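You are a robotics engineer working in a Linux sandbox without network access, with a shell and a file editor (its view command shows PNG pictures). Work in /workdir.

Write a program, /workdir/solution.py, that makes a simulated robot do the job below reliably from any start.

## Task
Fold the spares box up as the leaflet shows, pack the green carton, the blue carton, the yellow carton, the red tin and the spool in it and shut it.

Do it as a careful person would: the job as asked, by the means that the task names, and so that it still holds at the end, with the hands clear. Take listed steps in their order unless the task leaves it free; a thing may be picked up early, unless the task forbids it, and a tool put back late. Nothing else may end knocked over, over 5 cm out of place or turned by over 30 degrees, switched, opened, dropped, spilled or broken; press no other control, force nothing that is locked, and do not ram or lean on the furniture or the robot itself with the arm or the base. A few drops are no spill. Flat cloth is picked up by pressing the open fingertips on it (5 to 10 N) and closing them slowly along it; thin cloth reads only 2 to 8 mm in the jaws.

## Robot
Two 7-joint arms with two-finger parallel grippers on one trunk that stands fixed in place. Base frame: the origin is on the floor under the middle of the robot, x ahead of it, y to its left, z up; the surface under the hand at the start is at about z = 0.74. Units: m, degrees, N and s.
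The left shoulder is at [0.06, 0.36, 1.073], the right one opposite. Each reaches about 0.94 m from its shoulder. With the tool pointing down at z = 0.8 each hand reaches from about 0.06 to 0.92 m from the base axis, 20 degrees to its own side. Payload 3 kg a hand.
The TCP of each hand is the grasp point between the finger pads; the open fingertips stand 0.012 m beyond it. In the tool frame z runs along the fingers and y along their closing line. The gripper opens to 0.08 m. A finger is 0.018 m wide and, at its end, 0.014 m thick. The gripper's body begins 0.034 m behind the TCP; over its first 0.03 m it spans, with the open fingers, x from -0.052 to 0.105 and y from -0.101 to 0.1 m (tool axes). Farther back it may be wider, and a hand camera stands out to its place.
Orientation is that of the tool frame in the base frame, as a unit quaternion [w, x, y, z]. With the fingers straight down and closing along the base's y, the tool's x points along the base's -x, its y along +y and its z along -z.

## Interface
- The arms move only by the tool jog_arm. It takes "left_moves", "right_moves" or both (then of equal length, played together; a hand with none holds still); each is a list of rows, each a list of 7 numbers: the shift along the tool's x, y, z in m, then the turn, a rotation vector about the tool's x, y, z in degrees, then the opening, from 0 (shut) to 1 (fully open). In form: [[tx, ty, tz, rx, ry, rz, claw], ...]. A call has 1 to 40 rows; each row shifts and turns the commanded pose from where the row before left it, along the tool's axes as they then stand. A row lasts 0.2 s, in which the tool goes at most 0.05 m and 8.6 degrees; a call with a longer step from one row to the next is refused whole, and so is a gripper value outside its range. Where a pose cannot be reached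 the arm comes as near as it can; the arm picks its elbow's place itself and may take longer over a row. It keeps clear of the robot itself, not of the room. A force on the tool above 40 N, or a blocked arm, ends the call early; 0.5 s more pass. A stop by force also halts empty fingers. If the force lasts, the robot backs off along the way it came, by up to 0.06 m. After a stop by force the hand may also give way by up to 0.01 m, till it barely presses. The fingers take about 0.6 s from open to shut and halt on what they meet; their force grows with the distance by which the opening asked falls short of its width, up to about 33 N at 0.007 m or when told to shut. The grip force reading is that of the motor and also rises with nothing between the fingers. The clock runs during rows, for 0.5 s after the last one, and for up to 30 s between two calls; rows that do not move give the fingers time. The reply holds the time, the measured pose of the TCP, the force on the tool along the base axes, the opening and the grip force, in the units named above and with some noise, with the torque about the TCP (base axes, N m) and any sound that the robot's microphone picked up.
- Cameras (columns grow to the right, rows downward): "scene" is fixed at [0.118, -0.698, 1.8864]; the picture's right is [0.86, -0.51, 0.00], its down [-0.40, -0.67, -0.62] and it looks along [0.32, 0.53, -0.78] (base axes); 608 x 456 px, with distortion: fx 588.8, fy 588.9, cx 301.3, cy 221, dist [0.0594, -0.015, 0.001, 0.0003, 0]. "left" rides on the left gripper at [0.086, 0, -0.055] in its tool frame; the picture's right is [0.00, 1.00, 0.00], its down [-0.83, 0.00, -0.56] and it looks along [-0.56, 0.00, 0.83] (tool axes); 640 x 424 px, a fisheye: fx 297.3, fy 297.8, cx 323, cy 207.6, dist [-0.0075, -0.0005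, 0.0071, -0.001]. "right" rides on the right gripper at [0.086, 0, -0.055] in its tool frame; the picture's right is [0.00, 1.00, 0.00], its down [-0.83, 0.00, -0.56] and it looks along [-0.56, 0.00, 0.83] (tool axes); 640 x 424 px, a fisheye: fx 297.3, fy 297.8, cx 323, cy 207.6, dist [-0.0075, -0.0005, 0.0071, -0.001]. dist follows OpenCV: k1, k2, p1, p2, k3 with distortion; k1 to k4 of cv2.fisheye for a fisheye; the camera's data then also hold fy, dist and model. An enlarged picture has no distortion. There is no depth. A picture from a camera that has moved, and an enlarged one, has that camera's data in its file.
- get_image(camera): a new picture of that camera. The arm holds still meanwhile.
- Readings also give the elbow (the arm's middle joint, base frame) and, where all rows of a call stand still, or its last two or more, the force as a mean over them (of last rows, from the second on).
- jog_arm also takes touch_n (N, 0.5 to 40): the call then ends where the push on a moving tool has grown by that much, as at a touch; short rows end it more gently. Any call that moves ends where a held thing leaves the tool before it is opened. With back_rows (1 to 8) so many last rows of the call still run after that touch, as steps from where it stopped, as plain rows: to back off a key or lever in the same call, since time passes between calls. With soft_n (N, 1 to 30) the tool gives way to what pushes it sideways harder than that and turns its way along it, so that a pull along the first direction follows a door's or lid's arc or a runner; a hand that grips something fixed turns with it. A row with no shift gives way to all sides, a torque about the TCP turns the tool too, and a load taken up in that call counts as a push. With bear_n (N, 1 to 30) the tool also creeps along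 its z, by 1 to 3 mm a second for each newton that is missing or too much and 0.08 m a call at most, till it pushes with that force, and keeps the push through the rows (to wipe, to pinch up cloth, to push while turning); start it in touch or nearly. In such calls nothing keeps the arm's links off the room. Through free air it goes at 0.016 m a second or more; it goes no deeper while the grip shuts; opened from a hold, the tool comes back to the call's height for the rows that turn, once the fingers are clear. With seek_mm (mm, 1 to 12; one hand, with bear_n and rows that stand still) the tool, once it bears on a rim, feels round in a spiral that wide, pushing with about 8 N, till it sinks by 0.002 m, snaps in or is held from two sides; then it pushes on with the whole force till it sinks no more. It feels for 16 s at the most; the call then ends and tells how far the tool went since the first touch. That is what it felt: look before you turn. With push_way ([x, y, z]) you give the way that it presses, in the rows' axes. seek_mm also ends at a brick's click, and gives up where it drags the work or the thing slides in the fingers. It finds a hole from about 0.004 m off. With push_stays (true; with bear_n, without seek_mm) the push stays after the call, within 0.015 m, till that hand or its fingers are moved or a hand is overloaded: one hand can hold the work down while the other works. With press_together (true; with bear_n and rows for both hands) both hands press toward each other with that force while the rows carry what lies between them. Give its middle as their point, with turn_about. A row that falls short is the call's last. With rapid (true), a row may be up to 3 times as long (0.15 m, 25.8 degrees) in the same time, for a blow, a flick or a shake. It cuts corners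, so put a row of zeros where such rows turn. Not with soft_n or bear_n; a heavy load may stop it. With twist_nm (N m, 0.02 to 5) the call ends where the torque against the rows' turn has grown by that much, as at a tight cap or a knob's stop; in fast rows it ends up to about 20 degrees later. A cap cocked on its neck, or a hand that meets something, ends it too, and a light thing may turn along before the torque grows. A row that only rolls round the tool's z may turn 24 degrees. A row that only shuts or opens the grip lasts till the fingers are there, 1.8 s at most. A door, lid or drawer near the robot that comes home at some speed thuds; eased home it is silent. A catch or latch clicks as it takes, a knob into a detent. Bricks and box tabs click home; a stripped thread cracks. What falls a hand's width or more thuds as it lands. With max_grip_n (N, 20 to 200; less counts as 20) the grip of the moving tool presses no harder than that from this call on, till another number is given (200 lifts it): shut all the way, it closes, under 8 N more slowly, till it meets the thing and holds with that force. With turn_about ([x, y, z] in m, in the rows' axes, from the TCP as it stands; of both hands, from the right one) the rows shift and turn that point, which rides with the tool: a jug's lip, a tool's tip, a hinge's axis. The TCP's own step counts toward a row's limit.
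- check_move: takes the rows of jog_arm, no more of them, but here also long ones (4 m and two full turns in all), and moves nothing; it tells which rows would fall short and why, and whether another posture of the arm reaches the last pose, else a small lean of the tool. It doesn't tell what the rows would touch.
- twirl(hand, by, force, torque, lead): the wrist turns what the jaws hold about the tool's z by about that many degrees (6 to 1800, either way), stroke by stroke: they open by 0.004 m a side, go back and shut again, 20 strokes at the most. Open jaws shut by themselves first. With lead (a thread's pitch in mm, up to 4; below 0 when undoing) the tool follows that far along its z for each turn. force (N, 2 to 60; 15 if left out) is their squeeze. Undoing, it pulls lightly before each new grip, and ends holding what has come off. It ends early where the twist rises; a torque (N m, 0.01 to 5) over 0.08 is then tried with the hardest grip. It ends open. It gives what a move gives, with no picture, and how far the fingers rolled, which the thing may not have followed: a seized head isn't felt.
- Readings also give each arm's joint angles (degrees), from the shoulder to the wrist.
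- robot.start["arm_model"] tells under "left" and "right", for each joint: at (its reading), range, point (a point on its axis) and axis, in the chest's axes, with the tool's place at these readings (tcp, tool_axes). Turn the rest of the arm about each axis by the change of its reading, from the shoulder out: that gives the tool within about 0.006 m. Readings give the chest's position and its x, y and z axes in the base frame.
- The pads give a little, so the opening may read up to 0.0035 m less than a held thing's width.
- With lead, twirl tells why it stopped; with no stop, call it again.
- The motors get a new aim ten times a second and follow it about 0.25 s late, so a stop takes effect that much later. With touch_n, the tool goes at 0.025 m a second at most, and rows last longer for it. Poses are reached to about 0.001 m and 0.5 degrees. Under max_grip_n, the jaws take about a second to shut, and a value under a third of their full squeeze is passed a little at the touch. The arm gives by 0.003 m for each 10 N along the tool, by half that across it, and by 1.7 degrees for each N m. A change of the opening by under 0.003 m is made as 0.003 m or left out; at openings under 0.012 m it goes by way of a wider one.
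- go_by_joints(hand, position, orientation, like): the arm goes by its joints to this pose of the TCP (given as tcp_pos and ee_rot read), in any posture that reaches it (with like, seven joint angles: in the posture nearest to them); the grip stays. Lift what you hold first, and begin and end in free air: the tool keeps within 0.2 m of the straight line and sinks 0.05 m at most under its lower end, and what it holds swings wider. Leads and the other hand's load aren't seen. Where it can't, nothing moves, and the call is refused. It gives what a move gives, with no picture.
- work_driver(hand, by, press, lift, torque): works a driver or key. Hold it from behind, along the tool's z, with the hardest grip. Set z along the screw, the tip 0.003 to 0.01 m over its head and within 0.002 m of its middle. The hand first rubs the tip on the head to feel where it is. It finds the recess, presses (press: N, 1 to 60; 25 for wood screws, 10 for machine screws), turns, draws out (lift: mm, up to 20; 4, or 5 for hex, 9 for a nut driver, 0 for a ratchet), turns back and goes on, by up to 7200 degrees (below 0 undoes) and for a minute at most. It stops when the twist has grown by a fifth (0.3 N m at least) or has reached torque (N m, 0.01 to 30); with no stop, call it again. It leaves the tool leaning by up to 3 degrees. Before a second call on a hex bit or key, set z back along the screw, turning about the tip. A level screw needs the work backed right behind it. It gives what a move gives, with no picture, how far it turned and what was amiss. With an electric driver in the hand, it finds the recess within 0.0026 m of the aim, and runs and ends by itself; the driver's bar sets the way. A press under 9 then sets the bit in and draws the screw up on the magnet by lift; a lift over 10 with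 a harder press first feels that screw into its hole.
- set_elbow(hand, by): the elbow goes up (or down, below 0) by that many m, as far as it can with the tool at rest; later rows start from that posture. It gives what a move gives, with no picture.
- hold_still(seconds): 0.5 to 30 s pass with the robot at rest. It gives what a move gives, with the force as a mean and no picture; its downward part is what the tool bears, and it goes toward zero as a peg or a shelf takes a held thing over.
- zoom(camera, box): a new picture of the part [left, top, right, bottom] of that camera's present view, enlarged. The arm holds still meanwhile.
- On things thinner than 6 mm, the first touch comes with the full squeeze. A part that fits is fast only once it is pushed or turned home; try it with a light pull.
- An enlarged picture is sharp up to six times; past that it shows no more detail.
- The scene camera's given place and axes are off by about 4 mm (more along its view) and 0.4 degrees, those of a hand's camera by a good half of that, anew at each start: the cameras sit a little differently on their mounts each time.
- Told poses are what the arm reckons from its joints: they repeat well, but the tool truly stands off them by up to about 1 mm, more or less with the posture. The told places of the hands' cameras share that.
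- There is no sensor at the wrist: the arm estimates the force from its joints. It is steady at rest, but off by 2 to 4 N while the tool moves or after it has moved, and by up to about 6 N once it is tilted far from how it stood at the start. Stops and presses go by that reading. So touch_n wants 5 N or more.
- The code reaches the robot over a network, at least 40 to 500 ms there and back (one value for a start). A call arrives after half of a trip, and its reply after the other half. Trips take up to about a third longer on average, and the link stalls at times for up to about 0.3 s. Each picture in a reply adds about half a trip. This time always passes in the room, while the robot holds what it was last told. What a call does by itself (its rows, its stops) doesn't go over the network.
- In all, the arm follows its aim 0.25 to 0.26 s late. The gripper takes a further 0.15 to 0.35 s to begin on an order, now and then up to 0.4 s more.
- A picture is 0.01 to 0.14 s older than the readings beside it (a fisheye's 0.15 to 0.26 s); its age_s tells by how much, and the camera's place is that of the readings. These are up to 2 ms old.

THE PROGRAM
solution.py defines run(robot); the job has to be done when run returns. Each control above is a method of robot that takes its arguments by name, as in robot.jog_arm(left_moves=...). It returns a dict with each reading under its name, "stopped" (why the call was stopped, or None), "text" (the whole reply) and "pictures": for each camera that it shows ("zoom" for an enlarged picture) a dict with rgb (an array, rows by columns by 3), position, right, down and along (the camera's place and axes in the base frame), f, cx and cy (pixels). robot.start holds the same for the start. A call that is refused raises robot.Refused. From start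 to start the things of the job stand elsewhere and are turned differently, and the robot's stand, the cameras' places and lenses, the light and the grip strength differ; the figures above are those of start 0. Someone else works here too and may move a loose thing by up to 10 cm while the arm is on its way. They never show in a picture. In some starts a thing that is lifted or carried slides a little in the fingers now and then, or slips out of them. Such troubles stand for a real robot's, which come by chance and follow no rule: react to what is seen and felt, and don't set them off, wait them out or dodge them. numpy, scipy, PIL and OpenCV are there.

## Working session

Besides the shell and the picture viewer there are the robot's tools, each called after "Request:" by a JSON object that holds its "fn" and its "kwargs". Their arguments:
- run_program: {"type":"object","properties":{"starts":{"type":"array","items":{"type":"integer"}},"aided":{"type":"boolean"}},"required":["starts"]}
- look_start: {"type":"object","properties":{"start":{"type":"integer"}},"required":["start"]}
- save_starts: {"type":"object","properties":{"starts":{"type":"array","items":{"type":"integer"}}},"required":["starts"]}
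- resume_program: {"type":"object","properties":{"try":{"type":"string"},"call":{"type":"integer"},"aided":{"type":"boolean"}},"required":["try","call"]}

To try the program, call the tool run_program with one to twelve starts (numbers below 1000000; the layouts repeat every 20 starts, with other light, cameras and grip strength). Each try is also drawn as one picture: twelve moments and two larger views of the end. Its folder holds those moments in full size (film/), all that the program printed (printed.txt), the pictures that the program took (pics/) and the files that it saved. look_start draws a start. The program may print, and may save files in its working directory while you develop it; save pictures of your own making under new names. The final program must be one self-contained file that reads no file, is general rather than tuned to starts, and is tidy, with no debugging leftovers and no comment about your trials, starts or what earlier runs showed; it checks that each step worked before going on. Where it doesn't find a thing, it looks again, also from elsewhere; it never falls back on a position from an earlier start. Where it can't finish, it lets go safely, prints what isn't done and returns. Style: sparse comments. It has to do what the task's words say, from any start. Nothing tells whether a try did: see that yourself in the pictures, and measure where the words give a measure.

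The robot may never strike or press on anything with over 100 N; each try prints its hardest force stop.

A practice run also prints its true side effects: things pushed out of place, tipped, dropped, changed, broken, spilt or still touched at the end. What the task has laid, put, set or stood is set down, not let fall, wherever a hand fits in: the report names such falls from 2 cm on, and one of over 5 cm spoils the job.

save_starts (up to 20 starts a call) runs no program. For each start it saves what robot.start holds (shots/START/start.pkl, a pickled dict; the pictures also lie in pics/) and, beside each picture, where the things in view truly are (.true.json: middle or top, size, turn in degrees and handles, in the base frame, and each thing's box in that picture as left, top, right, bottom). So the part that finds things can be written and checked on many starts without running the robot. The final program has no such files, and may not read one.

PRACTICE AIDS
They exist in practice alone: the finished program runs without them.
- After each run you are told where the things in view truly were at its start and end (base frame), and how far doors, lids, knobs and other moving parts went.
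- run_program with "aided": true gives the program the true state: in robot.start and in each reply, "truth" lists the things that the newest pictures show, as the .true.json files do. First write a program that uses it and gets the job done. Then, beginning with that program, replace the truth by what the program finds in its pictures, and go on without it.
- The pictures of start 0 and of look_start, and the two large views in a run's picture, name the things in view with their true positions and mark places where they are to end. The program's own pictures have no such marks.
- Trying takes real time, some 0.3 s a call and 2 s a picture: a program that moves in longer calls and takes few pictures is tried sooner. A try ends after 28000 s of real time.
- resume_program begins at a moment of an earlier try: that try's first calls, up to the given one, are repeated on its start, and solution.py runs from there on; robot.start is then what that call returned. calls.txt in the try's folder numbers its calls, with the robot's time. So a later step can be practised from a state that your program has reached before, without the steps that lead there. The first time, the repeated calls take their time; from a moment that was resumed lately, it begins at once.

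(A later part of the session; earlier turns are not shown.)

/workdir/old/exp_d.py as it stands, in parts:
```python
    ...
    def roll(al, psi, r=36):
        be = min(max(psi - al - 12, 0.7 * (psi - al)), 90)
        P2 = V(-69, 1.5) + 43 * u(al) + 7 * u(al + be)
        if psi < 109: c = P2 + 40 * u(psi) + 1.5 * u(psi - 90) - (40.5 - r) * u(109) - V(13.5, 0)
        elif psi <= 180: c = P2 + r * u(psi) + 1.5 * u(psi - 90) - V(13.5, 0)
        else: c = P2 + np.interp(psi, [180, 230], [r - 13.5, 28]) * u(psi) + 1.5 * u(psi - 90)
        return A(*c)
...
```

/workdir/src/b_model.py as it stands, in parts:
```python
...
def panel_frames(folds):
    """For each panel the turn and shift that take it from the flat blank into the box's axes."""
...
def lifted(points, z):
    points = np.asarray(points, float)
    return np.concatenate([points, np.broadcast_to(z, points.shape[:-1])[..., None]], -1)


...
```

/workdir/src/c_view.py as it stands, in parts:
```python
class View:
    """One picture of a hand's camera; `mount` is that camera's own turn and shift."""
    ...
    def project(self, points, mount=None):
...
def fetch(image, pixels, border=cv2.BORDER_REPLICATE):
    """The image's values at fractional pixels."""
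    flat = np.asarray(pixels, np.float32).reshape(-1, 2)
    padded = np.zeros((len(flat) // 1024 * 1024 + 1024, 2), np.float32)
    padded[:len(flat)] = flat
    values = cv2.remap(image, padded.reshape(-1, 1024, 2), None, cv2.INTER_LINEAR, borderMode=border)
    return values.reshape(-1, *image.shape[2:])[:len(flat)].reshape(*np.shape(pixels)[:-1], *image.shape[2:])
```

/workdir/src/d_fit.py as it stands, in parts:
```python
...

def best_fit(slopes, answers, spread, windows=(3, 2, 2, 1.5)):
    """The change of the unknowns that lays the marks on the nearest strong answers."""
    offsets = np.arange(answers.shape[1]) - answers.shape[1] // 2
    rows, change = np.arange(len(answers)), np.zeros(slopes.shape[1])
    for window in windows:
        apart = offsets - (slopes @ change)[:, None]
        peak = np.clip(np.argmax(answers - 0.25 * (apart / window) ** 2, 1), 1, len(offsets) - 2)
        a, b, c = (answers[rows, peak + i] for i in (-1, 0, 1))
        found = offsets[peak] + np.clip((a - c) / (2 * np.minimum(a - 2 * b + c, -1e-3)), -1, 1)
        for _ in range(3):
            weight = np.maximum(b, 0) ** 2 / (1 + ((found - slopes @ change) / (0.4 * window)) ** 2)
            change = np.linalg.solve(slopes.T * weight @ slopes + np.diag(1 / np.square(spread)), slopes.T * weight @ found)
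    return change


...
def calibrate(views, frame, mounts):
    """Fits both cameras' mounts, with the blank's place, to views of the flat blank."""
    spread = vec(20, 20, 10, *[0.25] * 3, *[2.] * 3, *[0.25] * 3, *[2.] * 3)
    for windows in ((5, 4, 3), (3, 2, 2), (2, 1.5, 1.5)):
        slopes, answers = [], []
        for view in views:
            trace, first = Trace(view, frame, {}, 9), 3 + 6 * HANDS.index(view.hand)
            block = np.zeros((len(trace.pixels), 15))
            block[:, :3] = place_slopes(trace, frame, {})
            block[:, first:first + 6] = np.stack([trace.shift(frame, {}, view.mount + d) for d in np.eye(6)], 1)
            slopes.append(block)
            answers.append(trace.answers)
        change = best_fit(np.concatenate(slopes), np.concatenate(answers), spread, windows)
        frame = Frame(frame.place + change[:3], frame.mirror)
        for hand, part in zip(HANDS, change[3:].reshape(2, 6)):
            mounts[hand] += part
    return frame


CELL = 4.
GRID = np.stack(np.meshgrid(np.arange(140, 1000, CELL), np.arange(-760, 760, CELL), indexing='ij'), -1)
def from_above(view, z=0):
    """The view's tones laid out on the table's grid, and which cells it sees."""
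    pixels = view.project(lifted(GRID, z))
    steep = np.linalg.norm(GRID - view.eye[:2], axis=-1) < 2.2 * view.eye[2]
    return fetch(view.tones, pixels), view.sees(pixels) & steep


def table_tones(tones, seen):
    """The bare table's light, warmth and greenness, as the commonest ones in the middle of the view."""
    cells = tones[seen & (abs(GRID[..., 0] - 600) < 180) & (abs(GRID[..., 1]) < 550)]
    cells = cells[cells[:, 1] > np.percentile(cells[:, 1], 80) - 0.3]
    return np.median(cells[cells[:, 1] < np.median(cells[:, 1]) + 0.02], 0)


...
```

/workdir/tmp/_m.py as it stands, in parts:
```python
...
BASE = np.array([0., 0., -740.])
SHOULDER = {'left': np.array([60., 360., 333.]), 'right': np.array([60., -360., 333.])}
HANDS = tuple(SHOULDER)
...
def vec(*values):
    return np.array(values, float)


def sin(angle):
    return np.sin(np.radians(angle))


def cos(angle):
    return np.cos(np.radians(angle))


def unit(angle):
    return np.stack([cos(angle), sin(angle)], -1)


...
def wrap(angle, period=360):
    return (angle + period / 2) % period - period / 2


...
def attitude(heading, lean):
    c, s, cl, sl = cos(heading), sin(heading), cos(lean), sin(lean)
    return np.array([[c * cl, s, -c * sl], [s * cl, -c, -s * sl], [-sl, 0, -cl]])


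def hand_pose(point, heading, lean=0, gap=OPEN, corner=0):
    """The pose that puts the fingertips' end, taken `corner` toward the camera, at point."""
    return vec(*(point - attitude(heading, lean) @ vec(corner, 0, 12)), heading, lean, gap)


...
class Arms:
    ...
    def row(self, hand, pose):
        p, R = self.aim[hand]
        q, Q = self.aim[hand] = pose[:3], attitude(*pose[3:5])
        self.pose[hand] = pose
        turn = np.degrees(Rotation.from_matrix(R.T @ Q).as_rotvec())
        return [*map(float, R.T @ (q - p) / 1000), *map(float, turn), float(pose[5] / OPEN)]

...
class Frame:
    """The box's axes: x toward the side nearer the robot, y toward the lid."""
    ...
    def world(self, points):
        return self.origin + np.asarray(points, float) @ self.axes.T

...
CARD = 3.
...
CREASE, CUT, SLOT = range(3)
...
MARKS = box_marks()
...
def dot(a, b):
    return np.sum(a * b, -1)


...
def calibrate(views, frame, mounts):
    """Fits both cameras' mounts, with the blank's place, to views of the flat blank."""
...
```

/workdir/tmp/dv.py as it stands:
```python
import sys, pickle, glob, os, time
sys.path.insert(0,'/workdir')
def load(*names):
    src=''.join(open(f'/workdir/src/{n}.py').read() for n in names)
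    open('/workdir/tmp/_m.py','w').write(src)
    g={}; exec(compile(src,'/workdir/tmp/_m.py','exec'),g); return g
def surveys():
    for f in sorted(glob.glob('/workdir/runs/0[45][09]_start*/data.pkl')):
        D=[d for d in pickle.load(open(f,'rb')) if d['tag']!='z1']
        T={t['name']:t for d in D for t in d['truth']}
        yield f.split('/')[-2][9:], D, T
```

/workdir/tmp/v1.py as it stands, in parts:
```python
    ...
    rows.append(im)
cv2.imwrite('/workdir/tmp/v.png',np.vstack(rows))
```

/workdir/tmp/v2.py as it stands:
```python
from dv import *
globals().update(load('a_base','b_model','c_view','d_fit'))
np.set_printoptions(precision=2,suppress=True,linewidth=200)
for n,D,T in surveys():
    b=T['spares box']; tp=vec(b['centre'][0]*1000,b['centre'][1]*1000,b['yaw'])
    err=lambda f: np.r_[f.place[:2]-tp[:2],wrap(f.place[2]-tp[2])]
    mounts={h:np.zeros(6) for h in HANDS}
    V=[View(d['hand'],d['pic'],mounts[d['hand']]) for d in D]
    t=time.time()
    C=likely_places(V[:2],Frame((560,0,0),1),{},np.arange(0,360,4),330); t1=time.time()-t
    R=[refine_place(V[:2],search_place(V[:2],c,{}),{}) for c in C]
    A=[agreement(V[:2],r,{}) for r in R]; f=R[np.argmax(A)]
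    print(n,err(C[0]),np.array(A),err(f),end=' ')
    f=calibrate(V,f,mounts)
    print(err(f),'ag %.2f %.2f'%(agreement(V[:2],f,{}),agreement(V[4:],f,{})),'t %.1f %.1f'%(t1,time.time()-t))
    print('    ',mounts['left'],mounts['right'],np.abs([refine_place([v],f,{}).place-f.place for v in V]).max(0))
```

```bash
cd /workdir && python3 - <<'EOF'
s=open('src/d_fit.py').read()
s=s.replace("def best_fit(slopes, answers, spread, windows=(3, 2, 2, 1.5)):","def best_fit(slopes, answers, spread, windows=(3, 2, 2, 1.5), so_far=0):")
s=s.replace("""    rows, change = np.arange(len(answers)), np.zeros(slopes.shape[1])
""","""    rows, change, prior = np.arange(len(answers)), np.zeros(slopes.shape[1]), 1 / np.square(spread)
""")
s=s.replace("slopes + np.diag(1 / np.square(spread)), slopes.T * weight @ found)","slopes + np.diag(prior), slopes.T * weight @ found - prior * so_far)")
s=s.replace("""        change = best_fit(np.concatenate(slopes), np.concatenate(answers), spread, windows)
""","""        so_far = np.concatenate([np.zeros(3), *mounts.values()])
        change = best_fit(np.concatenate(slopes), np.concatenate(answers), spread, windows, so_far)
""")
s=s.replace("*[0.25] * 3, *[2.] * 3, *[0.25] * 3, *[2.] * 3)","*([0.25] * 3 + [2.5] * 3) * 2)")
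open('src/d_fit.py','w').write(s)
EOF
cat > src/e_room.py <<'EOF'


class Room:
    """Where the table's near edge runs, and how much room there is round trays and taller things."""

    def __init__(self, views):
        busy, seen, rise = 0, 0, 0
        for view in views:
            tones, sees = from_above(view)
            light, warmth, green = np.moveaxis(tones - table_tones(tones, sees), -1, 0)
            wood = (light > -0.9) & (abs(warmth - 0.06) < 0.23) & (abs(green) < 0.09)
            busy, seen = busy + (sees & ~wood), seen + sees
            rise = rise + (np.roll(light, -1, 0) - np.roll(light, 1, 0)) * np.roll(sees, 1, 0) * np.roll(sees, -1, 0)
        ys = np.arange(-400, 400, 8.)
        lines = [(x, slope) for x in np.arange(160, 600, 2.) for slope in np.linspace(-0.1, 0.1, 21)]
        self.edge = max(lines, key=lambda line: np.mean(np.minimum(self.read(rise, np.stack([line[0] + line[1] * ys, ys], -1)), 1)))
        taken = (2 * busy > seen) & (self.support(GRID) > 6)
        taken = ndimage.binary_fill_holes(ndimage.binary_opening(taken, np.ones((2, 2))))
        labels, count = ndimage.label(taken)
        tall = np.zeros(taken.shape, np.uint8)
        for i in range(1, count + 1):
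            cells = np.argwhere(labels == i)
            if len(cells) * CELL ** 2 > 3000 and np.mean(GRID[labels == i][:, 0]) > self.edge[0] + 380 \
                    and abs(np.mean(GRID[labels == i][:, 1])) < 280:
                cv2.fillConvexPoly(tall, cv2.convexHull(cells[:, ::-1].astype(np.int32)), 1)
        self.low, self.tall = (self.distances(mask) for mask in (taken | (tall > 0), tall > 0))

    @staticmethod
    def distances(mask):
        if not mask.any():
            return np.full(mask.shape, 500.)
        return (ndimage.distance_transform_edt(~mask) - ndimage.distance_transform_edt(mask) - 0.5 + mask) * CELL

    @staticmethod
    def read(chart, points):
        return fetch(chart.astype(np.float32), ((points - GRID[0, 0]) / CELL)[..., ::-1])

    def support(self, points):
        return points[..., 0] - self.edge[0] - self.edge[1] * points[..., 1]

    def clearance(self, points):
        """Room to spare at these points; tall things lean away, and low ones are passed over."""
        height = points[..., 2]
        over_low = self.read(self.low, points[..., :2]) + 100 * (height > 38)
        return np.minimum(over_low, self.read(self.tall, points[..., :2]) + 0.3 * height)
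EOF
cat > tmp/v3.py <<'EOF'
from dv import *
globals().update(load('a_base','b_model','c_view','d_fit','e_room'))
ims=[]
for n,D,T in surveys():
    V=[View(d['hand'],d['pic'],np.zeros(6)) for d in D]
    t=time.time(); r=Room(V[:4]); print(n,np.round(r.edge,2),round(time.time()-t,1),end='; ')
    im=0;w=0
    for v,d in zip(V[:4],D):
        px=v.project(lifted(GRID,0)); s=from_above(v)[1][...,None]; im=im+fetch(d['pic']['rgb'].astype(np.float32),px)*s; w=w+s
    im=(im/np.maximum(w,1))[...,::-1].astype(np.uint8).copy()
    im[abs(r.low)<3]=(0,255,0); im[abs(r.tall)<3]=(0,0,255); im[abs(r.support(GRID))<2.1]=(255,0,0)
    im=im[::-1,::-1].copy(); cv2.putText(im,n,(5,20),0,0.6,(0,255,255),2); ims.append(im)
ims.append(ims[0]*0)
cv2.imwrite('/workdir/tmp/v.png',np.vstack([np.hstack(ims[i:i+3]) for i in range(0,12,3)]))
EOF
cd tmp && python3 v3.py && python3 v2.py | grep -v '^   ' | sed 's/.*\] \[/[/'
```

```text
24 [322.   0.] 0.2; 21 [476.   0.] 0.2; 22 [272.   0.] 0.2; 26 [372.   0.] 0.2; 29 [422.   0.] 0.2; 30 [324.   0.] 0.2; 33 [276.   0.] 0.2; 34 [376.   0.] 0.2; 36 [276.   0.] 0.2; 37 [376.   0.] 0.2; 39 [324.   0.] 0.3; [-0.69 -0.42 -0.23] ag 0.47 0.46 t 1.2 1.7
[-0.34  0.23  0.32] ag 0.42 0.45 t 1.1 1.5
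[-0.54 -0.43  0.14] ag 0.45 0.46 t 1.3 1.8
[ 0.19 -1.13  0.01] ag 0.44 0.44 t 1.0 1.6
[0.12 0.18 0.11] ag 0.40 0.41 t 1.2 1.6
[ 0.34 -1.75  0.16] ag 0.46 0.47 t 1.2 1.7
[-0.41  0.49 -0.05] ag 0.46 0.48 t 1.2 1.7
[-0.38 -0.95  0.15] ag 0.43 0.44 t 1.1 1.4
[-0.25  0.96  0.33] ag 0.43 0.45 t 0.8 1.1
[ 0.14 -0.48 -0.13] ag 0.45 0.45 t 0.7 1.1
[-0.21  0.34 -0.29] ag 0.48 0.46 t 0.7 1.1
```

View /workdir/tmp/v.png

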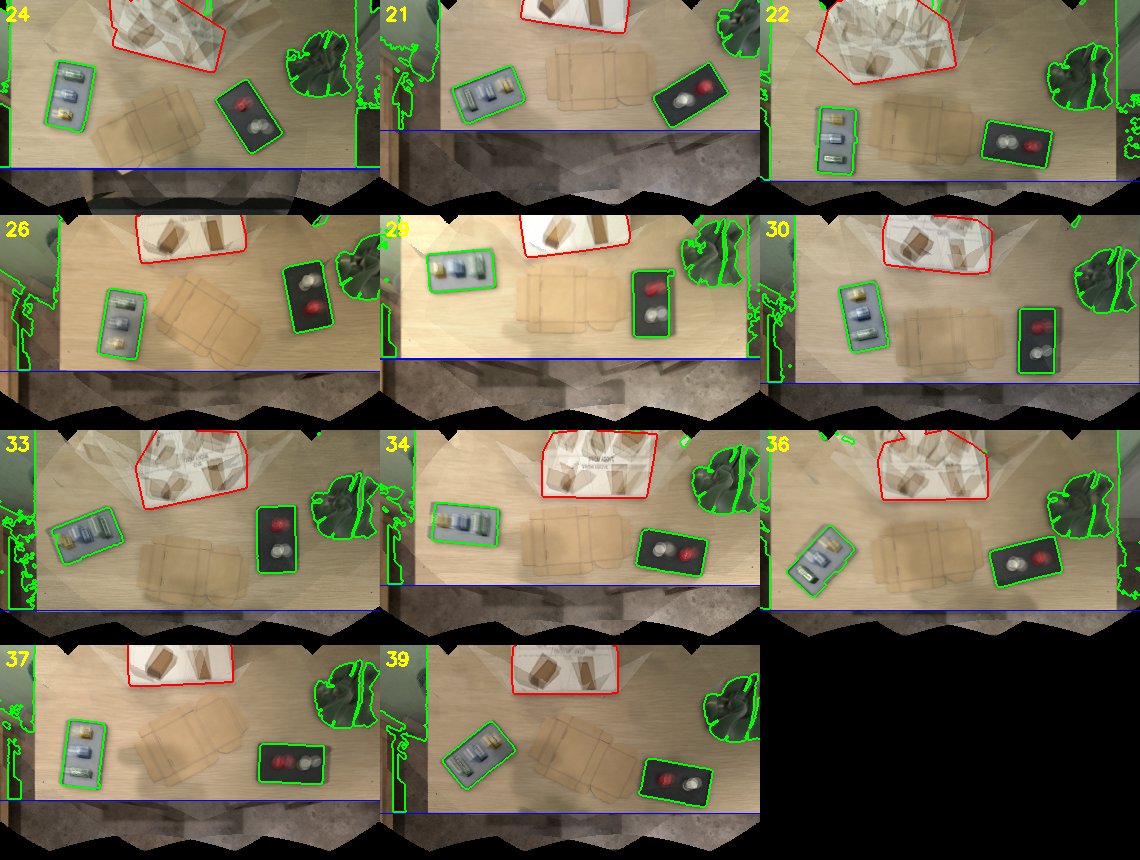

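```bash
cd /workdir/tmp && cat > v4.py <<'EOF'
from dv import *
globals().update(load('a_base','b_model','c_view','d_fit'))
rows=[]
for n,D,T in list(surveys())[::3]:
    V=[View(d['hand'],d['pic'],np.zeros(6)) for d in D]; row=[]
    for name in ('green carton','blue carton','yellow carton','red tin','spool'):
        t=T[name]; c=np.array(t['centre'])*1000+BASE; top=t['foot_top_z'][1]*1000-740
        ok=[i for i,v in enumerate(V) if v.sees(v.project(c))]
        i=min(ok,key=lambda i:np.linalg.norm(V[i].eye-c)); v=V[i]
        xs,ys=np.meshgrid(np.arange(-55,55,.5),np.arange(-55,55,.5))
        px=v.project(Frame((*c[:2],t['yaw']),1).world(np.stack([xs,-ys,0*xs+top],-1)))
        row.append(fetch(D[i]['pic']['rgb'],px)[...,::-1])
        if n=='24': print(t)
    rows.append(np.hstack(row))
cv2.imwrite('/workdir/tmp/v.png',np.vstack(rows))
EOF
python3 v4.py
```

```text
Traceback (most recent call last):
  File "/workdir/tmp/v4.py", line 8, in <module>
    ok=[i for i,v in enumerate(V) if v.sees(v.project(c))]
                                     ~~~~~~^^^^^^^^^^^^^^
  File "/workdir/tmp/_m.py", line 319, in sees
    return fetch(self.clear, pixels, cv2.BORDER_CONSTANT) > 0.99
           ~~~~~^^^^^^^^^^^^^^^^^^^^^^^^^^^^^^^^^^^^^^^^^
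  File "/workdir/tmp/_m.py", line 328, in fetch
    return values.reshape(-1, *image.shape[2:])[:len(flat)].reshape(*np.shape(pixels)[:-1], *image.shape[2:])
           ~~~~~~~~~~~~~~~~~~~~~~~~~~~~~~~~~~~~~~~~~~~~~~~~~~~~~~~~^^^^^^^^^^^^^^^^^^^^^^^^^^^^^^^^^^^^^^^^^^
TypeError: reshape() takes exactly 1 argument (0 given)
```

View /workdir/tmp/v.png

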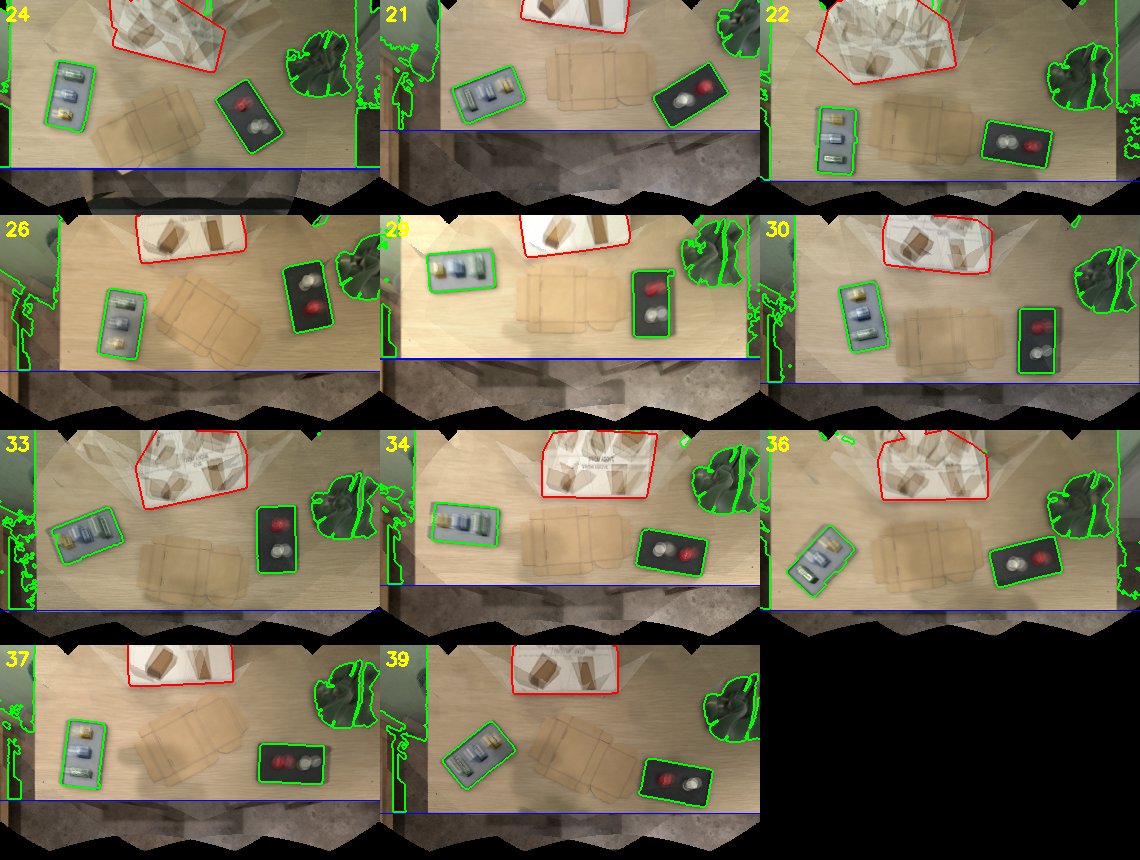

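```bash
cd /workdir/tmp && sed -i 's/.reshape(\*np.shape(pixels)\[:-1\], \*image.shape\[2:\])/.reshape(np.shape(pixels)[:-1] + image.shape[2:])/' ../src/c_view.py && python3 v4.py
```

```text
{'name': 'green carton', 'centre': [0.682, 0.458, 0.757], 'size': [0.075, 0.028, 0.026], 'yaw': -101.0, 'tilt': 0, 'foot_top_z': [0.744, 0.77]}
{'name': 'blue carton', 'centre': [0.604, 0.473, 0.757], 'size': [0.048, 0.036, 0.026], 'yaw': -101.0, 'tilt': 0, 'foot_top_z': [0.744, 0.77]}
{'name': 'yellow carton', 'centre': [0.53, 0.486, 0.756], 'size': [0.04, 0.032, 0.024], 'yaw': -101.0, 'tilt': 0, 'foot_top_z': [0.744, 0.768]}
{'name': 'red tin', 'centre': [0.571, -0.208, 0.755], 'size': [0.044, 0.044, 0.022], 'yaw': -57.0, 'tilt': 0, 'foot_top_z': [0.744, 0.766]}
{'name': 'spool', 'centre': [0.487, -0.263, 0.756], 'size': [0.042, 0.042, 0.024], 'yaw': -57.0, 'tilt': 0, 'foot_top_z': [0.744, 0.768]}
```

View /workdir/tmp/v.png

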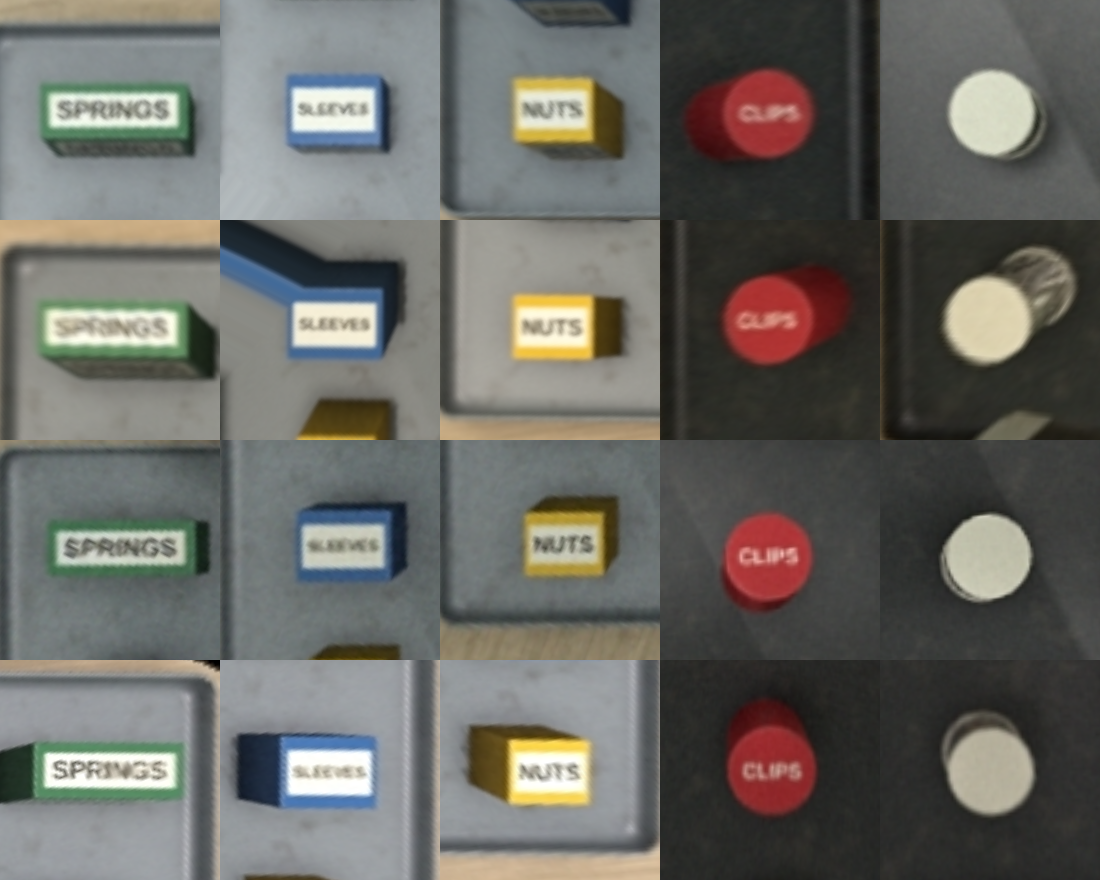

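```bash
cd /workdir/tmp && cat > v5.py <<'EOF'
from dv import *
globals().update(load('a_base','b_model','c_view','d_fit'))
np.set_printoptions(precision=2,suppress=True,linewidth=200)
import collections; S=collections.defaultdict(list); PR=collections.defaultdict(list)
for n,D,T in surveys():
    mounts={h:np.zeros(6) for h in HANDS}; V=[View(d['hand'],d['pic'],mounts[d['hand']]) for d in D]
    b=T['spares box']; f=calibrate(V,Frame((b['centre'][0]*1000,b['centre'][1]*1000,b['yaw']),1),mounts)
    for v in V[:4]:
        ref=table_tones(*from_above(v)); S['table'].append(ref)
        if v.sees(v.project(f.world((0,0,3)))): S['card'].append(fetch(v.tones,v.project(f.world([(x,0,3) for x in range(-50,50,5)]))).mean(0)-ref)
        for name in ('green carton','blue carton','yellow carton','red tin','spool'):
            t=T[name]; c=np.array(t['centre'])*1000+BASE; top=t['foot_top_z'][1]*1000-740; L,W,_=np.array(t['size'])*500
            if not v.sees(v.project(c)) or np.linalg.norm(c-v.eye)>520: continue
            F=Frame((*c[:2],t['yaw']),1); g=lambda P: fetch(v.tones,v.project(F.world(lifted(P,top))))-ref
            xs=np.linspace(-.7,.7,9)*L
            if 'carton' in name:
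                S[name+' rim'].append(np.median(g([(x,s*(W-2.3)) for x in xs for s in (1,-1)]),0)); S[name+' label'].append(np.median(g([(x,s*W*.52) for x in xs for s in (1,-1)]),0))
                PR[name+'y'].append(g([[(x,s*y) for x in xs for s in (1,-1)] for y in np.arange(W-8,W+3)]).mean(1)[:,0])
                PR[name+'x'].append(g([[(s*x,y*W*.5) for y in (1,-1) for s in (1,-1)] for x in np.arange(L-8,L+3)]).mean(1)[:,0])
            else: S[name].append(np.median(g(15*unit(np.arange(0,360,20))),0))
for k,v in S.items(): print(k,len(v),np.mean(v,0),np.min(v,0),np.max(v,0))
for k,v in PR.items(): print(k,np.mean(v,0))
EOF
python3 v5.py
```

```text
table 44 [5.04 0.32 0.05] [4.81 0.24 0.03] [5.37 0.43 0.07]
card 44 [-0.04  0.13  0.02] [-0.3   0.08  0.01] [0.12 0.17 0.04]
red tin 16 [-0.54  0.68 -0.59] [-0.71  0.29 -0.65] [-0.06  0.76 -0.38]
spool 17 [ 0.32 -0.22 -0.01] [ 0.12 -0.26 -0.02] [ 0.48 -0.2   0.02]
green carton rim 12 [-0.27 -0.4   0.22] [-0.43 -0.44  0.07] [-0.01 -0.33  0.32]
green carton label 12 [ 0.36 -0.3   0.01] [ 0.18 -0.38 -0.04] [ 0.52 -0.26  0.05]
blue carton rim 13 [-0.19 -0.86 -0.05] [-0.4  -1.03 -0.08] [ 0.21 -0.55 -0.03]
blue carton label 13 [ 0.4  -0.35 -0.04] [ 0.15 -0.46 -0.06] [ 0.58 -0.28 -0.01]
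yellow carton rim 10 [0.06 0.5  0.23] [-0.14 -0.21 -0.01] [0.32 0.79 0.33]
yellow carton label 10 [ 0.39 -0.1   0.03] [ 0.27 -0.4  -0.06] [0.51 0.02 0.08]
green cartony [ 0.41  0.38  0.25  0.07 -0.11 -0.23 -0.28 -0.31 -0.36 -0.39 -0.39]
green cartonx [ 0.32  0.27  0.18  0.09 -0.01 -0.08 -0.12 -0.17 -0.23 -0.31 -0.4 ]
blue cartony [ 0.34  0.19  0.03 -0.11 -0.16 -0.17 -0.19 -0.23 -0.3  -0.33 -0.32]
blue cartonx [ 0.41  0.4   0.38  0.32  0.22  0.12  0.02 -0.06 -0.17 -0.29 -0.41]
yellow cartony [ 0.4   0.35  0.26  0.16  0.1   0.07  0.06 -0.02 -0.18 -0.36 -0.41]
yellow cartonx [ 0.4   0.4   0.39  0.37  0.33  0.27  0.18  0.08 -0.03 -0.16 -0.29]
```

```bash
cd /workdir && cat > src/f_things.py <<'EOF'


WHITE = (0.35, -0.26, 0.)
THINGS = {
    'red tin': ((44, 44, 22), (-0.55, 0.7, -0.6)),
    'spool': ((42, 42, 24), WHITE),
    'blue carton': ((48, 36, 26), (-0.25, -0.95, -0.05)),
    'yellow carton': ((40, 32, 24), (0.05, 0.65, 0.26)),
    'green carton': ((75, 28, 26), (-0.3, -0.4, 0.26))}


def is_round(name):
    return 'carton' not in name


def likeness(tones, colour):
    """How much each cell shows this colour; tones and colour are counted from the table's."""
    off = tones - np.float32(colour)
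    width = 0.2 if colour == WHITE else 0.33
    return np.exp(np.minimum(off[..., 0], 0.2) - (off[..., 1] / width) ** 2 - (off[..., 2] / 0.14) ** 2)


def stencils(name, size, yaw, cell):
    """Soft masks of a thing's top: a disc and its surroundings, or a label and its border."""
    half = int((np.hypot(*size[:2]) / 2 + 2) / cell)
    points = np.moveaxis(np.mgrid[-half:half + 1, -half:half + 1], 0, -1) * cell
    x, y = abs(points @ unit(yaw)), abs(points @ unit(yaw + 90))
    if is_round(name):
        inner = np.hypot(x, y) - size[0] / 2
        outer = inner - 7
    else:
        inner = np.maximum(x - 0.43 * size[0], y - 0.32 * size[1])
        outer = np.maximum(x - size[0] / 2, y - size[1] / 2)
    inner, outer = (np.clip(0.5 - d / cell, 0, 1) for d in (inner, outer))
    return (inner / inner.sum() - (outer - inner) / (outer - inner).sum()).astype(np.float32)


def scan(view, name, size, grid, yaws, table):
    """The best (score, x, y, yaw) for a thing's top on a grid of points."""
    cell = grid[1, 0, 0] - grid[0, 0, 0]
    pixels = view.project(lifted(grid, size[2] + 3.5))
    tones = fetch(view.tones, pixels) - table
    seen = view.sees(pixels) & (np.linalg.norm(grid - view.eye[:2], axis=-1) < 1.7 * view.eye[2])
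    seen = ndimage.minimum_filter(seen, int(0.8 * size[1] / cell))
    colour, white = likeness(tones, THINGS[name][1]), likeness(tones, WHITE)
    best = (0, 0, 0, 0)
    for yaw in [0] if is_round(name) else yaws:
        stencil = stencils(name, size, yaw, cell)
        score = cv2.filter2D(colour, -1, stencil)
        if not is_round(name):
            score = 1.4 * np.sqrt(np.maximum(-score, 0) * np.maximum(cv2.filter2D(white, -1, stencil), 0))
        at = np.unravel_index(np.argmax(score * seen), seen.shape)
        best = max(best, (score[at] * seen[at], *grid[at], yaw))
    return best


def square(centre, half, cell):
    return np.moveaxis(np.mgrid[-half:half + cell:cell, -half:half + cell:cell], 0, -1) + centre[:2]


def spot(view, name, grid, table):
    """Score, place and size as it lies of the thing that looks most like this one."""
    size = THINGS[name][0]
    score, *place = scan(view, name, size, grid, np.arange(0, 180, 12), table)
    if score > 0:
        score, *place = scan(view, name, size, square(place, size[0] / 2 + 24, 0.6), place[2] + np.arange(-9, 9.1, 1.5), table)
    return score, vec(*place), size
EOF
cat > tmp/v6.py <<'EOF'
from dv import *
globals().update(load('a_base','b_model','c_view','d_fit','f_things'))
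np.set_printoptions(precision=1,suppress=True,linewidth=200)
G=np.stack(np.meshgrid(np.arange(260,950,2.5),np.arange(-700,700,2.5),indexing='ij'),-1)
for n,D,T in surveys():
    mounts={h:np.zeros(6) for h in HANDS}; V=[View(d['hand'],d['pic'],mounts[d['hand']]) for d in D]
    b=T['spares box']; f=calibrate(V,Frame((b['centre'][0]*1000,b['centre'][1]*1000,b['yaw']),1),mounts)
    ref={v.hand:table_tones(*from_above(v)) for v in V[:2]}; o=n; t0=time.time()
    for name in THINGS:
        t=T[name]; c=np.array(t['centre'])*1000+BASE
        R=[spot(v,name,G,ref[v.hand]) for v in V[:4]]
        e=[np.linalg.norm(r[1][:2]-c[:2]) for r in R]; i=int(np.argmax([r[0] for r in R]))
        o+=' | %.2f(%.2f) %.1f %s'%(R[i][0],max([r[0] for r,x in zip(R,e) if x>15]+[0]),e[i],'' if is_round(name) else '%.0f'%wrap(R[i][1][2]-t['yaw'],180))
    print(o,round(time.time()-t0,1),'dl %.2f'%(table_tones(*from_above(V[4]))[0]-ref['left'][0]))
EOF
cd tmp && python3 v6.py
```

```text
24 | 0.54(0.00) 2.8  | 0.54(0.41) 1.8  | 1.19(0.51) 1.1 0 | 0.78(0.07) 2.1 -1 | 1.14(0.21) 1.4 0 4.2 dl -0.12
21 | 0.59(0.00) 4.1  | 0.59(0.38) 1.7  | 1.11(0.00) 1.2 0 | 0.90(0.00) 0.9 0 | 1.05(0.20) 1.1 0 4.1 dl -0.22
22 | 0.63(0.00) 2.0  | 0.71(0.00) 1.0  | 1.11(0.37) 1.2 -0 | 0.94(0.09) 2.2 -0 | 1.10(0.23) 1.5 1 3.8 dl -0.03
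26 | 0.56(0.23) 2.5  | 0.61(0.34) 1.1  | 0.89(0.00) 2.3 0 | 0.66(0.03) 4.0 0 | 0.91(0.00) 1.3 0 4.0 dl -0.15
29 | 0.39(0.00) 2.3  | 0.48(0.28) 0.9  | 0.80(0.09) 1.4 -0 | 0.35(0.14) 4.2 2 | 0.80(0.14) 0.8 -0 3.5 dl -0.09
30 | 0.53(0.00) 2.0  | 0.60(0.50) 1.6  | 1.32(0.00) 3.2 -0 | 1.03(0.18) 3.4 1 | 1.02(0.00) 3.8 -0 4.1 dl 0.09
33 | 0.59(0.00) 3.9  | 0.56(0.00) 1.3  | 0.93(0.18) 1.5 0 | 0.70(0.04) 2.2 0 | 0.94(0.00) 1.2 0 4.1 dl 0.01
34 | 0.55(0.33) 2.4  | 0.53(0.34) 0.6  | 0.88(0.14) 1.6 0 | 0.57(0.16) 2.6 0 | 0.88(0.00) 1.3 0 4.3 dl -0.06
36 | 0.64(0.44) 2.0  | 0.69(0.00) 1.2  | 1.03(0.06) 0.7 -0 | 0.81(0.05) 1.1 -0 | 0.89(0.35) 0.8 -0 4.1 dl -0.03
37 | 0.56(0.40) 0.9  | 0.51(0.25) 1.4  | 1.22(0.17) 2.5 -0 | 0.93(0.21) 1.8 -0 | 0.99(0.17) 3.2 -0 3.9 dl 0.02
39 | 0.66(0.08) 3.2  | 0.68(0.42) 1.8  | 1.17(0.00) 1.2 0 | 0.79(0.00) 0.8 0 | 0.99(0.26) 1.7 0 3.8 dl -0.03
```

```bash
cd /workdir
python3 - <<'EOF'
s=open('/workdir/src/e_room.py').read()
a=s.index("        labels, count = ndimage.label(taken)"); b=s.index("    @staticmethod\n    def distances")
s=s[:a]+"""        labels = ndimage.label(taken)[0]
        trays = [labels[tuple(np.round((place[:2] - GRID[0, 0]) / CELL).astype(int))] for place in things]
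        self.low, self.tall = self.distances(taken), self.distances(taken & ~np.isin(labels, trays))

"""+s[b:]
s=s.replace("def __init__(self, views):","def __init__(self, views, things):")
open('/workdir/src/e_room.py','w').write(s)
EOF
cat > src/g_plan.py <<'EOF'


FRONT, LID = 0, 1
# For each stage the yaws that keep the arms apart, and its outermost poses: hand, fingertip, heading, lean.
STAGES = {
    'sides': ((142, 166), [(FRONT, (152, 0, 0), 0, 0), (LID, (-152, 0, 0), 180, 0), (LID, (-108, 0, 35), 180, 20),
                           (LID, (-50, 0, 3), 180, 20), (FRONT, (50, 0, 3), 0, 20)]),
    'ears': ((142, 190), [(FRONT, (132, -77, 8), 0, 14), (FRONT, (-132, -77, 8), 180, 14), (LID, (0, 145, 3), 90, 10),
                          (LID, (132, 77, 8), 0, 14), (LID, (-132, 77, 8), 180, 14), (FRONT, (0, -135, 3), -90, 10)]),
    'front': ((142, 190), [(FRONT, (0, -181, 0), -90, 0), (LID, (0, 180, 3), 90, 15)]),
    'wings': ((142, 160), [(FRONT, (139, 188, 0), 0, 0), (LID, (-139, 188, 0), 180, 0), (LID, (-112, 188, 25), 180, 20),
                           (FRONT, (80, 188, 3), 0, 20)]),
    'lid': ((146, 164), [(LID, (0, 292, 0), 90, 0), (LID, (0, 274, 10), 90, 22), (FRONT, (0, -110, 50), -90, 35),
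                         (LID, (-44, -30, 15), 90, 0), (LID, (44, -30, 15), 90, 0), (FRONT, (-45, 35, 15), -90, 0)])}
HAND_HULL = np.array([(x, s * y, z) for s in (1, -1) for x, y, z in
                      ((9, 54, 12), (-9, 54, 12), (9, 25, 12), (9, 65, -21), (20, 103, -34), (95, 16, -48), (112, 16, -66))], float)


def stretch(hand, tcp, way):
    """The distance from shoulder to wrist with the fingers pointing that way; the arm spans 720."""
    arm = tcp - 207 * way - SHOULDER[hand]
    across = arm - dot(arm, way)[..., None] * way
    return np.linalg.norm(arm - 88 * across / np.linalg.norm(across, axis=-1, keepdims=True), axis=-1)


def placed(points, places, mirror):
    """Points in the box's axes, for each of many places of the box."""
    x, y, z = np.moveaxis(points * vec(mirror, 1, 1), -1, 0)
    px, py, yaw = places.T[:, :, None]
    c, s = cos(yaw), sin(yaw)
    return np.stack([px + c * x - s * y, py + s * x + c * y, z + 0 * px], -1)


def box_rim(folds):
    panel, kind, flat, _ = MARKS
    R, t = (np.array(part)[panel] for part in zip(*panel_frames(folds).values()))
    return (dot(R, flat[:, None]) + t)[kind == CUT][::2]


def strain(room, stage, places, mirror, folds, spare=0):
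    """How badly each place suits a stage; 0 where everything has room, support and reach."""
    def short(margin):
        return np.maximum(spare - margin, 0) ** 2

    (low, high), poses = STAGES[stage]
    yaw = (places[:, 2] if mirror > 0 else 180 - places[:, 2]) % 360
    total = short(3 * np.minimum(yaw - low, high - yaw))
    total += short(room.clearance(placed(box_rim(folds), places, mirror)).min(1) - 4)
    for role, point, heading, lean in poses:
        tcp, R = hand_pose(vec(*point), heading, lean)[:3], attitude(heading, lean)
        points = placed(np.vstack([tcp, tcp + R[:, 2], tcp + HAND_HULL @ R.T]), places, mirror)
        total += short(room.clearance(points[:, 2:]).min(1) - 4)
        total += short(708 - stretch(HANDS[::mirror][role], points[:, 0], points[:, 1] - points[:, 0]))
        if point[2] <= CARD:
            total += short(room.support(points[:, 0]) - (25 if point[2] else 0))
    return total


def better_place(room, stages, box, folds):
    """A place for the first of the stages, mindful of the others, that the box can slide to in a line."""
    here = box.place[None]
    now = strain(room, stages[0], here, box.mirror, folds)[0]
    if now < 10:
        return None
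    x, y, yaw = np.mgrid[80:300:7., -150:151:7., 143:190:3.].reshape(3, -1)
    places = np.stack([room.edge[0] + x, here[0, 1] + y, yaw if box.mirror > 0 else 180 - yaw], 1)
    steps = places - here
    steps[:, 2] = wrap(steps[:, 2])
    need = strain(room, stages[0], places, box.mirror, folds)
    keep = np.argsort(need)[:4000]
    places, steps, need = places[keep], steps[keep], need[keep]
    cost = need + 0.03 * np.linalg.norm(steps * (1, 1, 3), axis=1) + 0.03 * strain(room, stages[0], places, box.mirror, folds, 20)
    for stage in stages[1:]:
        cost += np.minimum(0.2 * strain(room, stage, places, box.mirror, folds, 6), 20)
    rim = box_rim(folds)
    least = min(room.clearance(placed(rim, here, box.mirror)).min(), 4) - 1
    for share in np.linspace(0.1, 0.9, 9):
        cost += 20 * np.maximum(least - room.clearance(placed(rim, here + share * steps, box.mirror)).min(1), 0) ** 2
    best = np.argmin(cost)
    return Frame(here[0] + steps[best], box.mirror) if need[best] < 0.6 * now else None
EOF
cat > tmp/v7.py <<'EOF'
from dv import *
globals().update(load('a_base','b_model','c_view','d_fit','e_room','f_things','g_plan'))
np.set_printoptions(precision=0,suppress=True,linewidth=200)
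for n,D,T in surveys():
    V=[View(d['hand'],d['pic'],np.zeros(6)) for d in D]
    room=Room(V[:4],[np.array(T[k]['centre'])*1000 for k in THINGS]); b=T['spares box']
    box=Frame((b['centre'][0]*1000,b['centre'][1]*1000,b['yaw']),1 if cos(b['yaw'])<0 else -1); folds={}; o=f'{n} E{room.edge[0]:.0f} {box.place}'; t=time.time()
    for st in (('sides','ears','front'),('ears','front'),('front',),('wings','lid'),('lid',)):
        for i in range(2):
            p=better_place(room,st,box,folds)
            if p is None: break
            box=p; o+=f' {st[0]}{box.place}'
        s=strain(room,st[0],box.place[None],box.mirror,folds)[0]
        if s>1: o+=f' !{st[0]} {s:.0f}'
        if st[0]=='sides': folds.update({'near side':83,'far side':83})
        if st[0]=='ears': folds.update({f'{a} {b} ear':85 for a in ('near','far') for b in ('front','back')})
        if st[0]=='front': folds.update(front=90,top=90,inner=90)
        if st[0]=='wings': folds.update({'near wing':85,'far wing':85})
    print(o,round(time.time()-t,1))
EOF
cd tmp && python3 v7.py
```

```text
24 E322 [500. 117.  24.] ears[472. 114.  19.] wings[556.  83.  28.] 1.8
21 E476 [ 690.  -70. -178.] sides[ 633.   -3. -214.] ears[ 556.   -6. -193.] wings[ 696.    5. -205.] 2.9
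22 E272 [486. 154. 174.] sides[436. 165. 152.] wings[506. 176. 152.] 2.0
26 E372 [597. -31. 148.] ears[529. -20. 158.] wings[606. -23. 152.] 2.0
29 E422 [661.  50. 179.] sides[579.  68. 155.] wings[656.  65. 152.] 1.8
30 E324 [ 493.   60. -176.] sides[ 495.   36. -202.] wings[ 558.   82. -208.] 1.7
33 E276 [438.  39. 173.] sides[440.  36. 158.] wings[510.  47. 152.] 1.7
34 E376 [ 552.   31. -176.] sides[ 512.   28. -214.] ears[ 456.   67. -190.] wings[ 603.  127. -211.] 2.3
36 E276 [ 488.  143. -173.] sides[ 454.  140. -202.] wings[ 510.  151. -208.] 1.8
37 E376 [ 598.   43. -152.] sides[ 575.   47. -202.] 1.0
39 E324 [566. -16. 155.] ears[523.   2. 149.] wings[558.  13. 149.] 1.9
```

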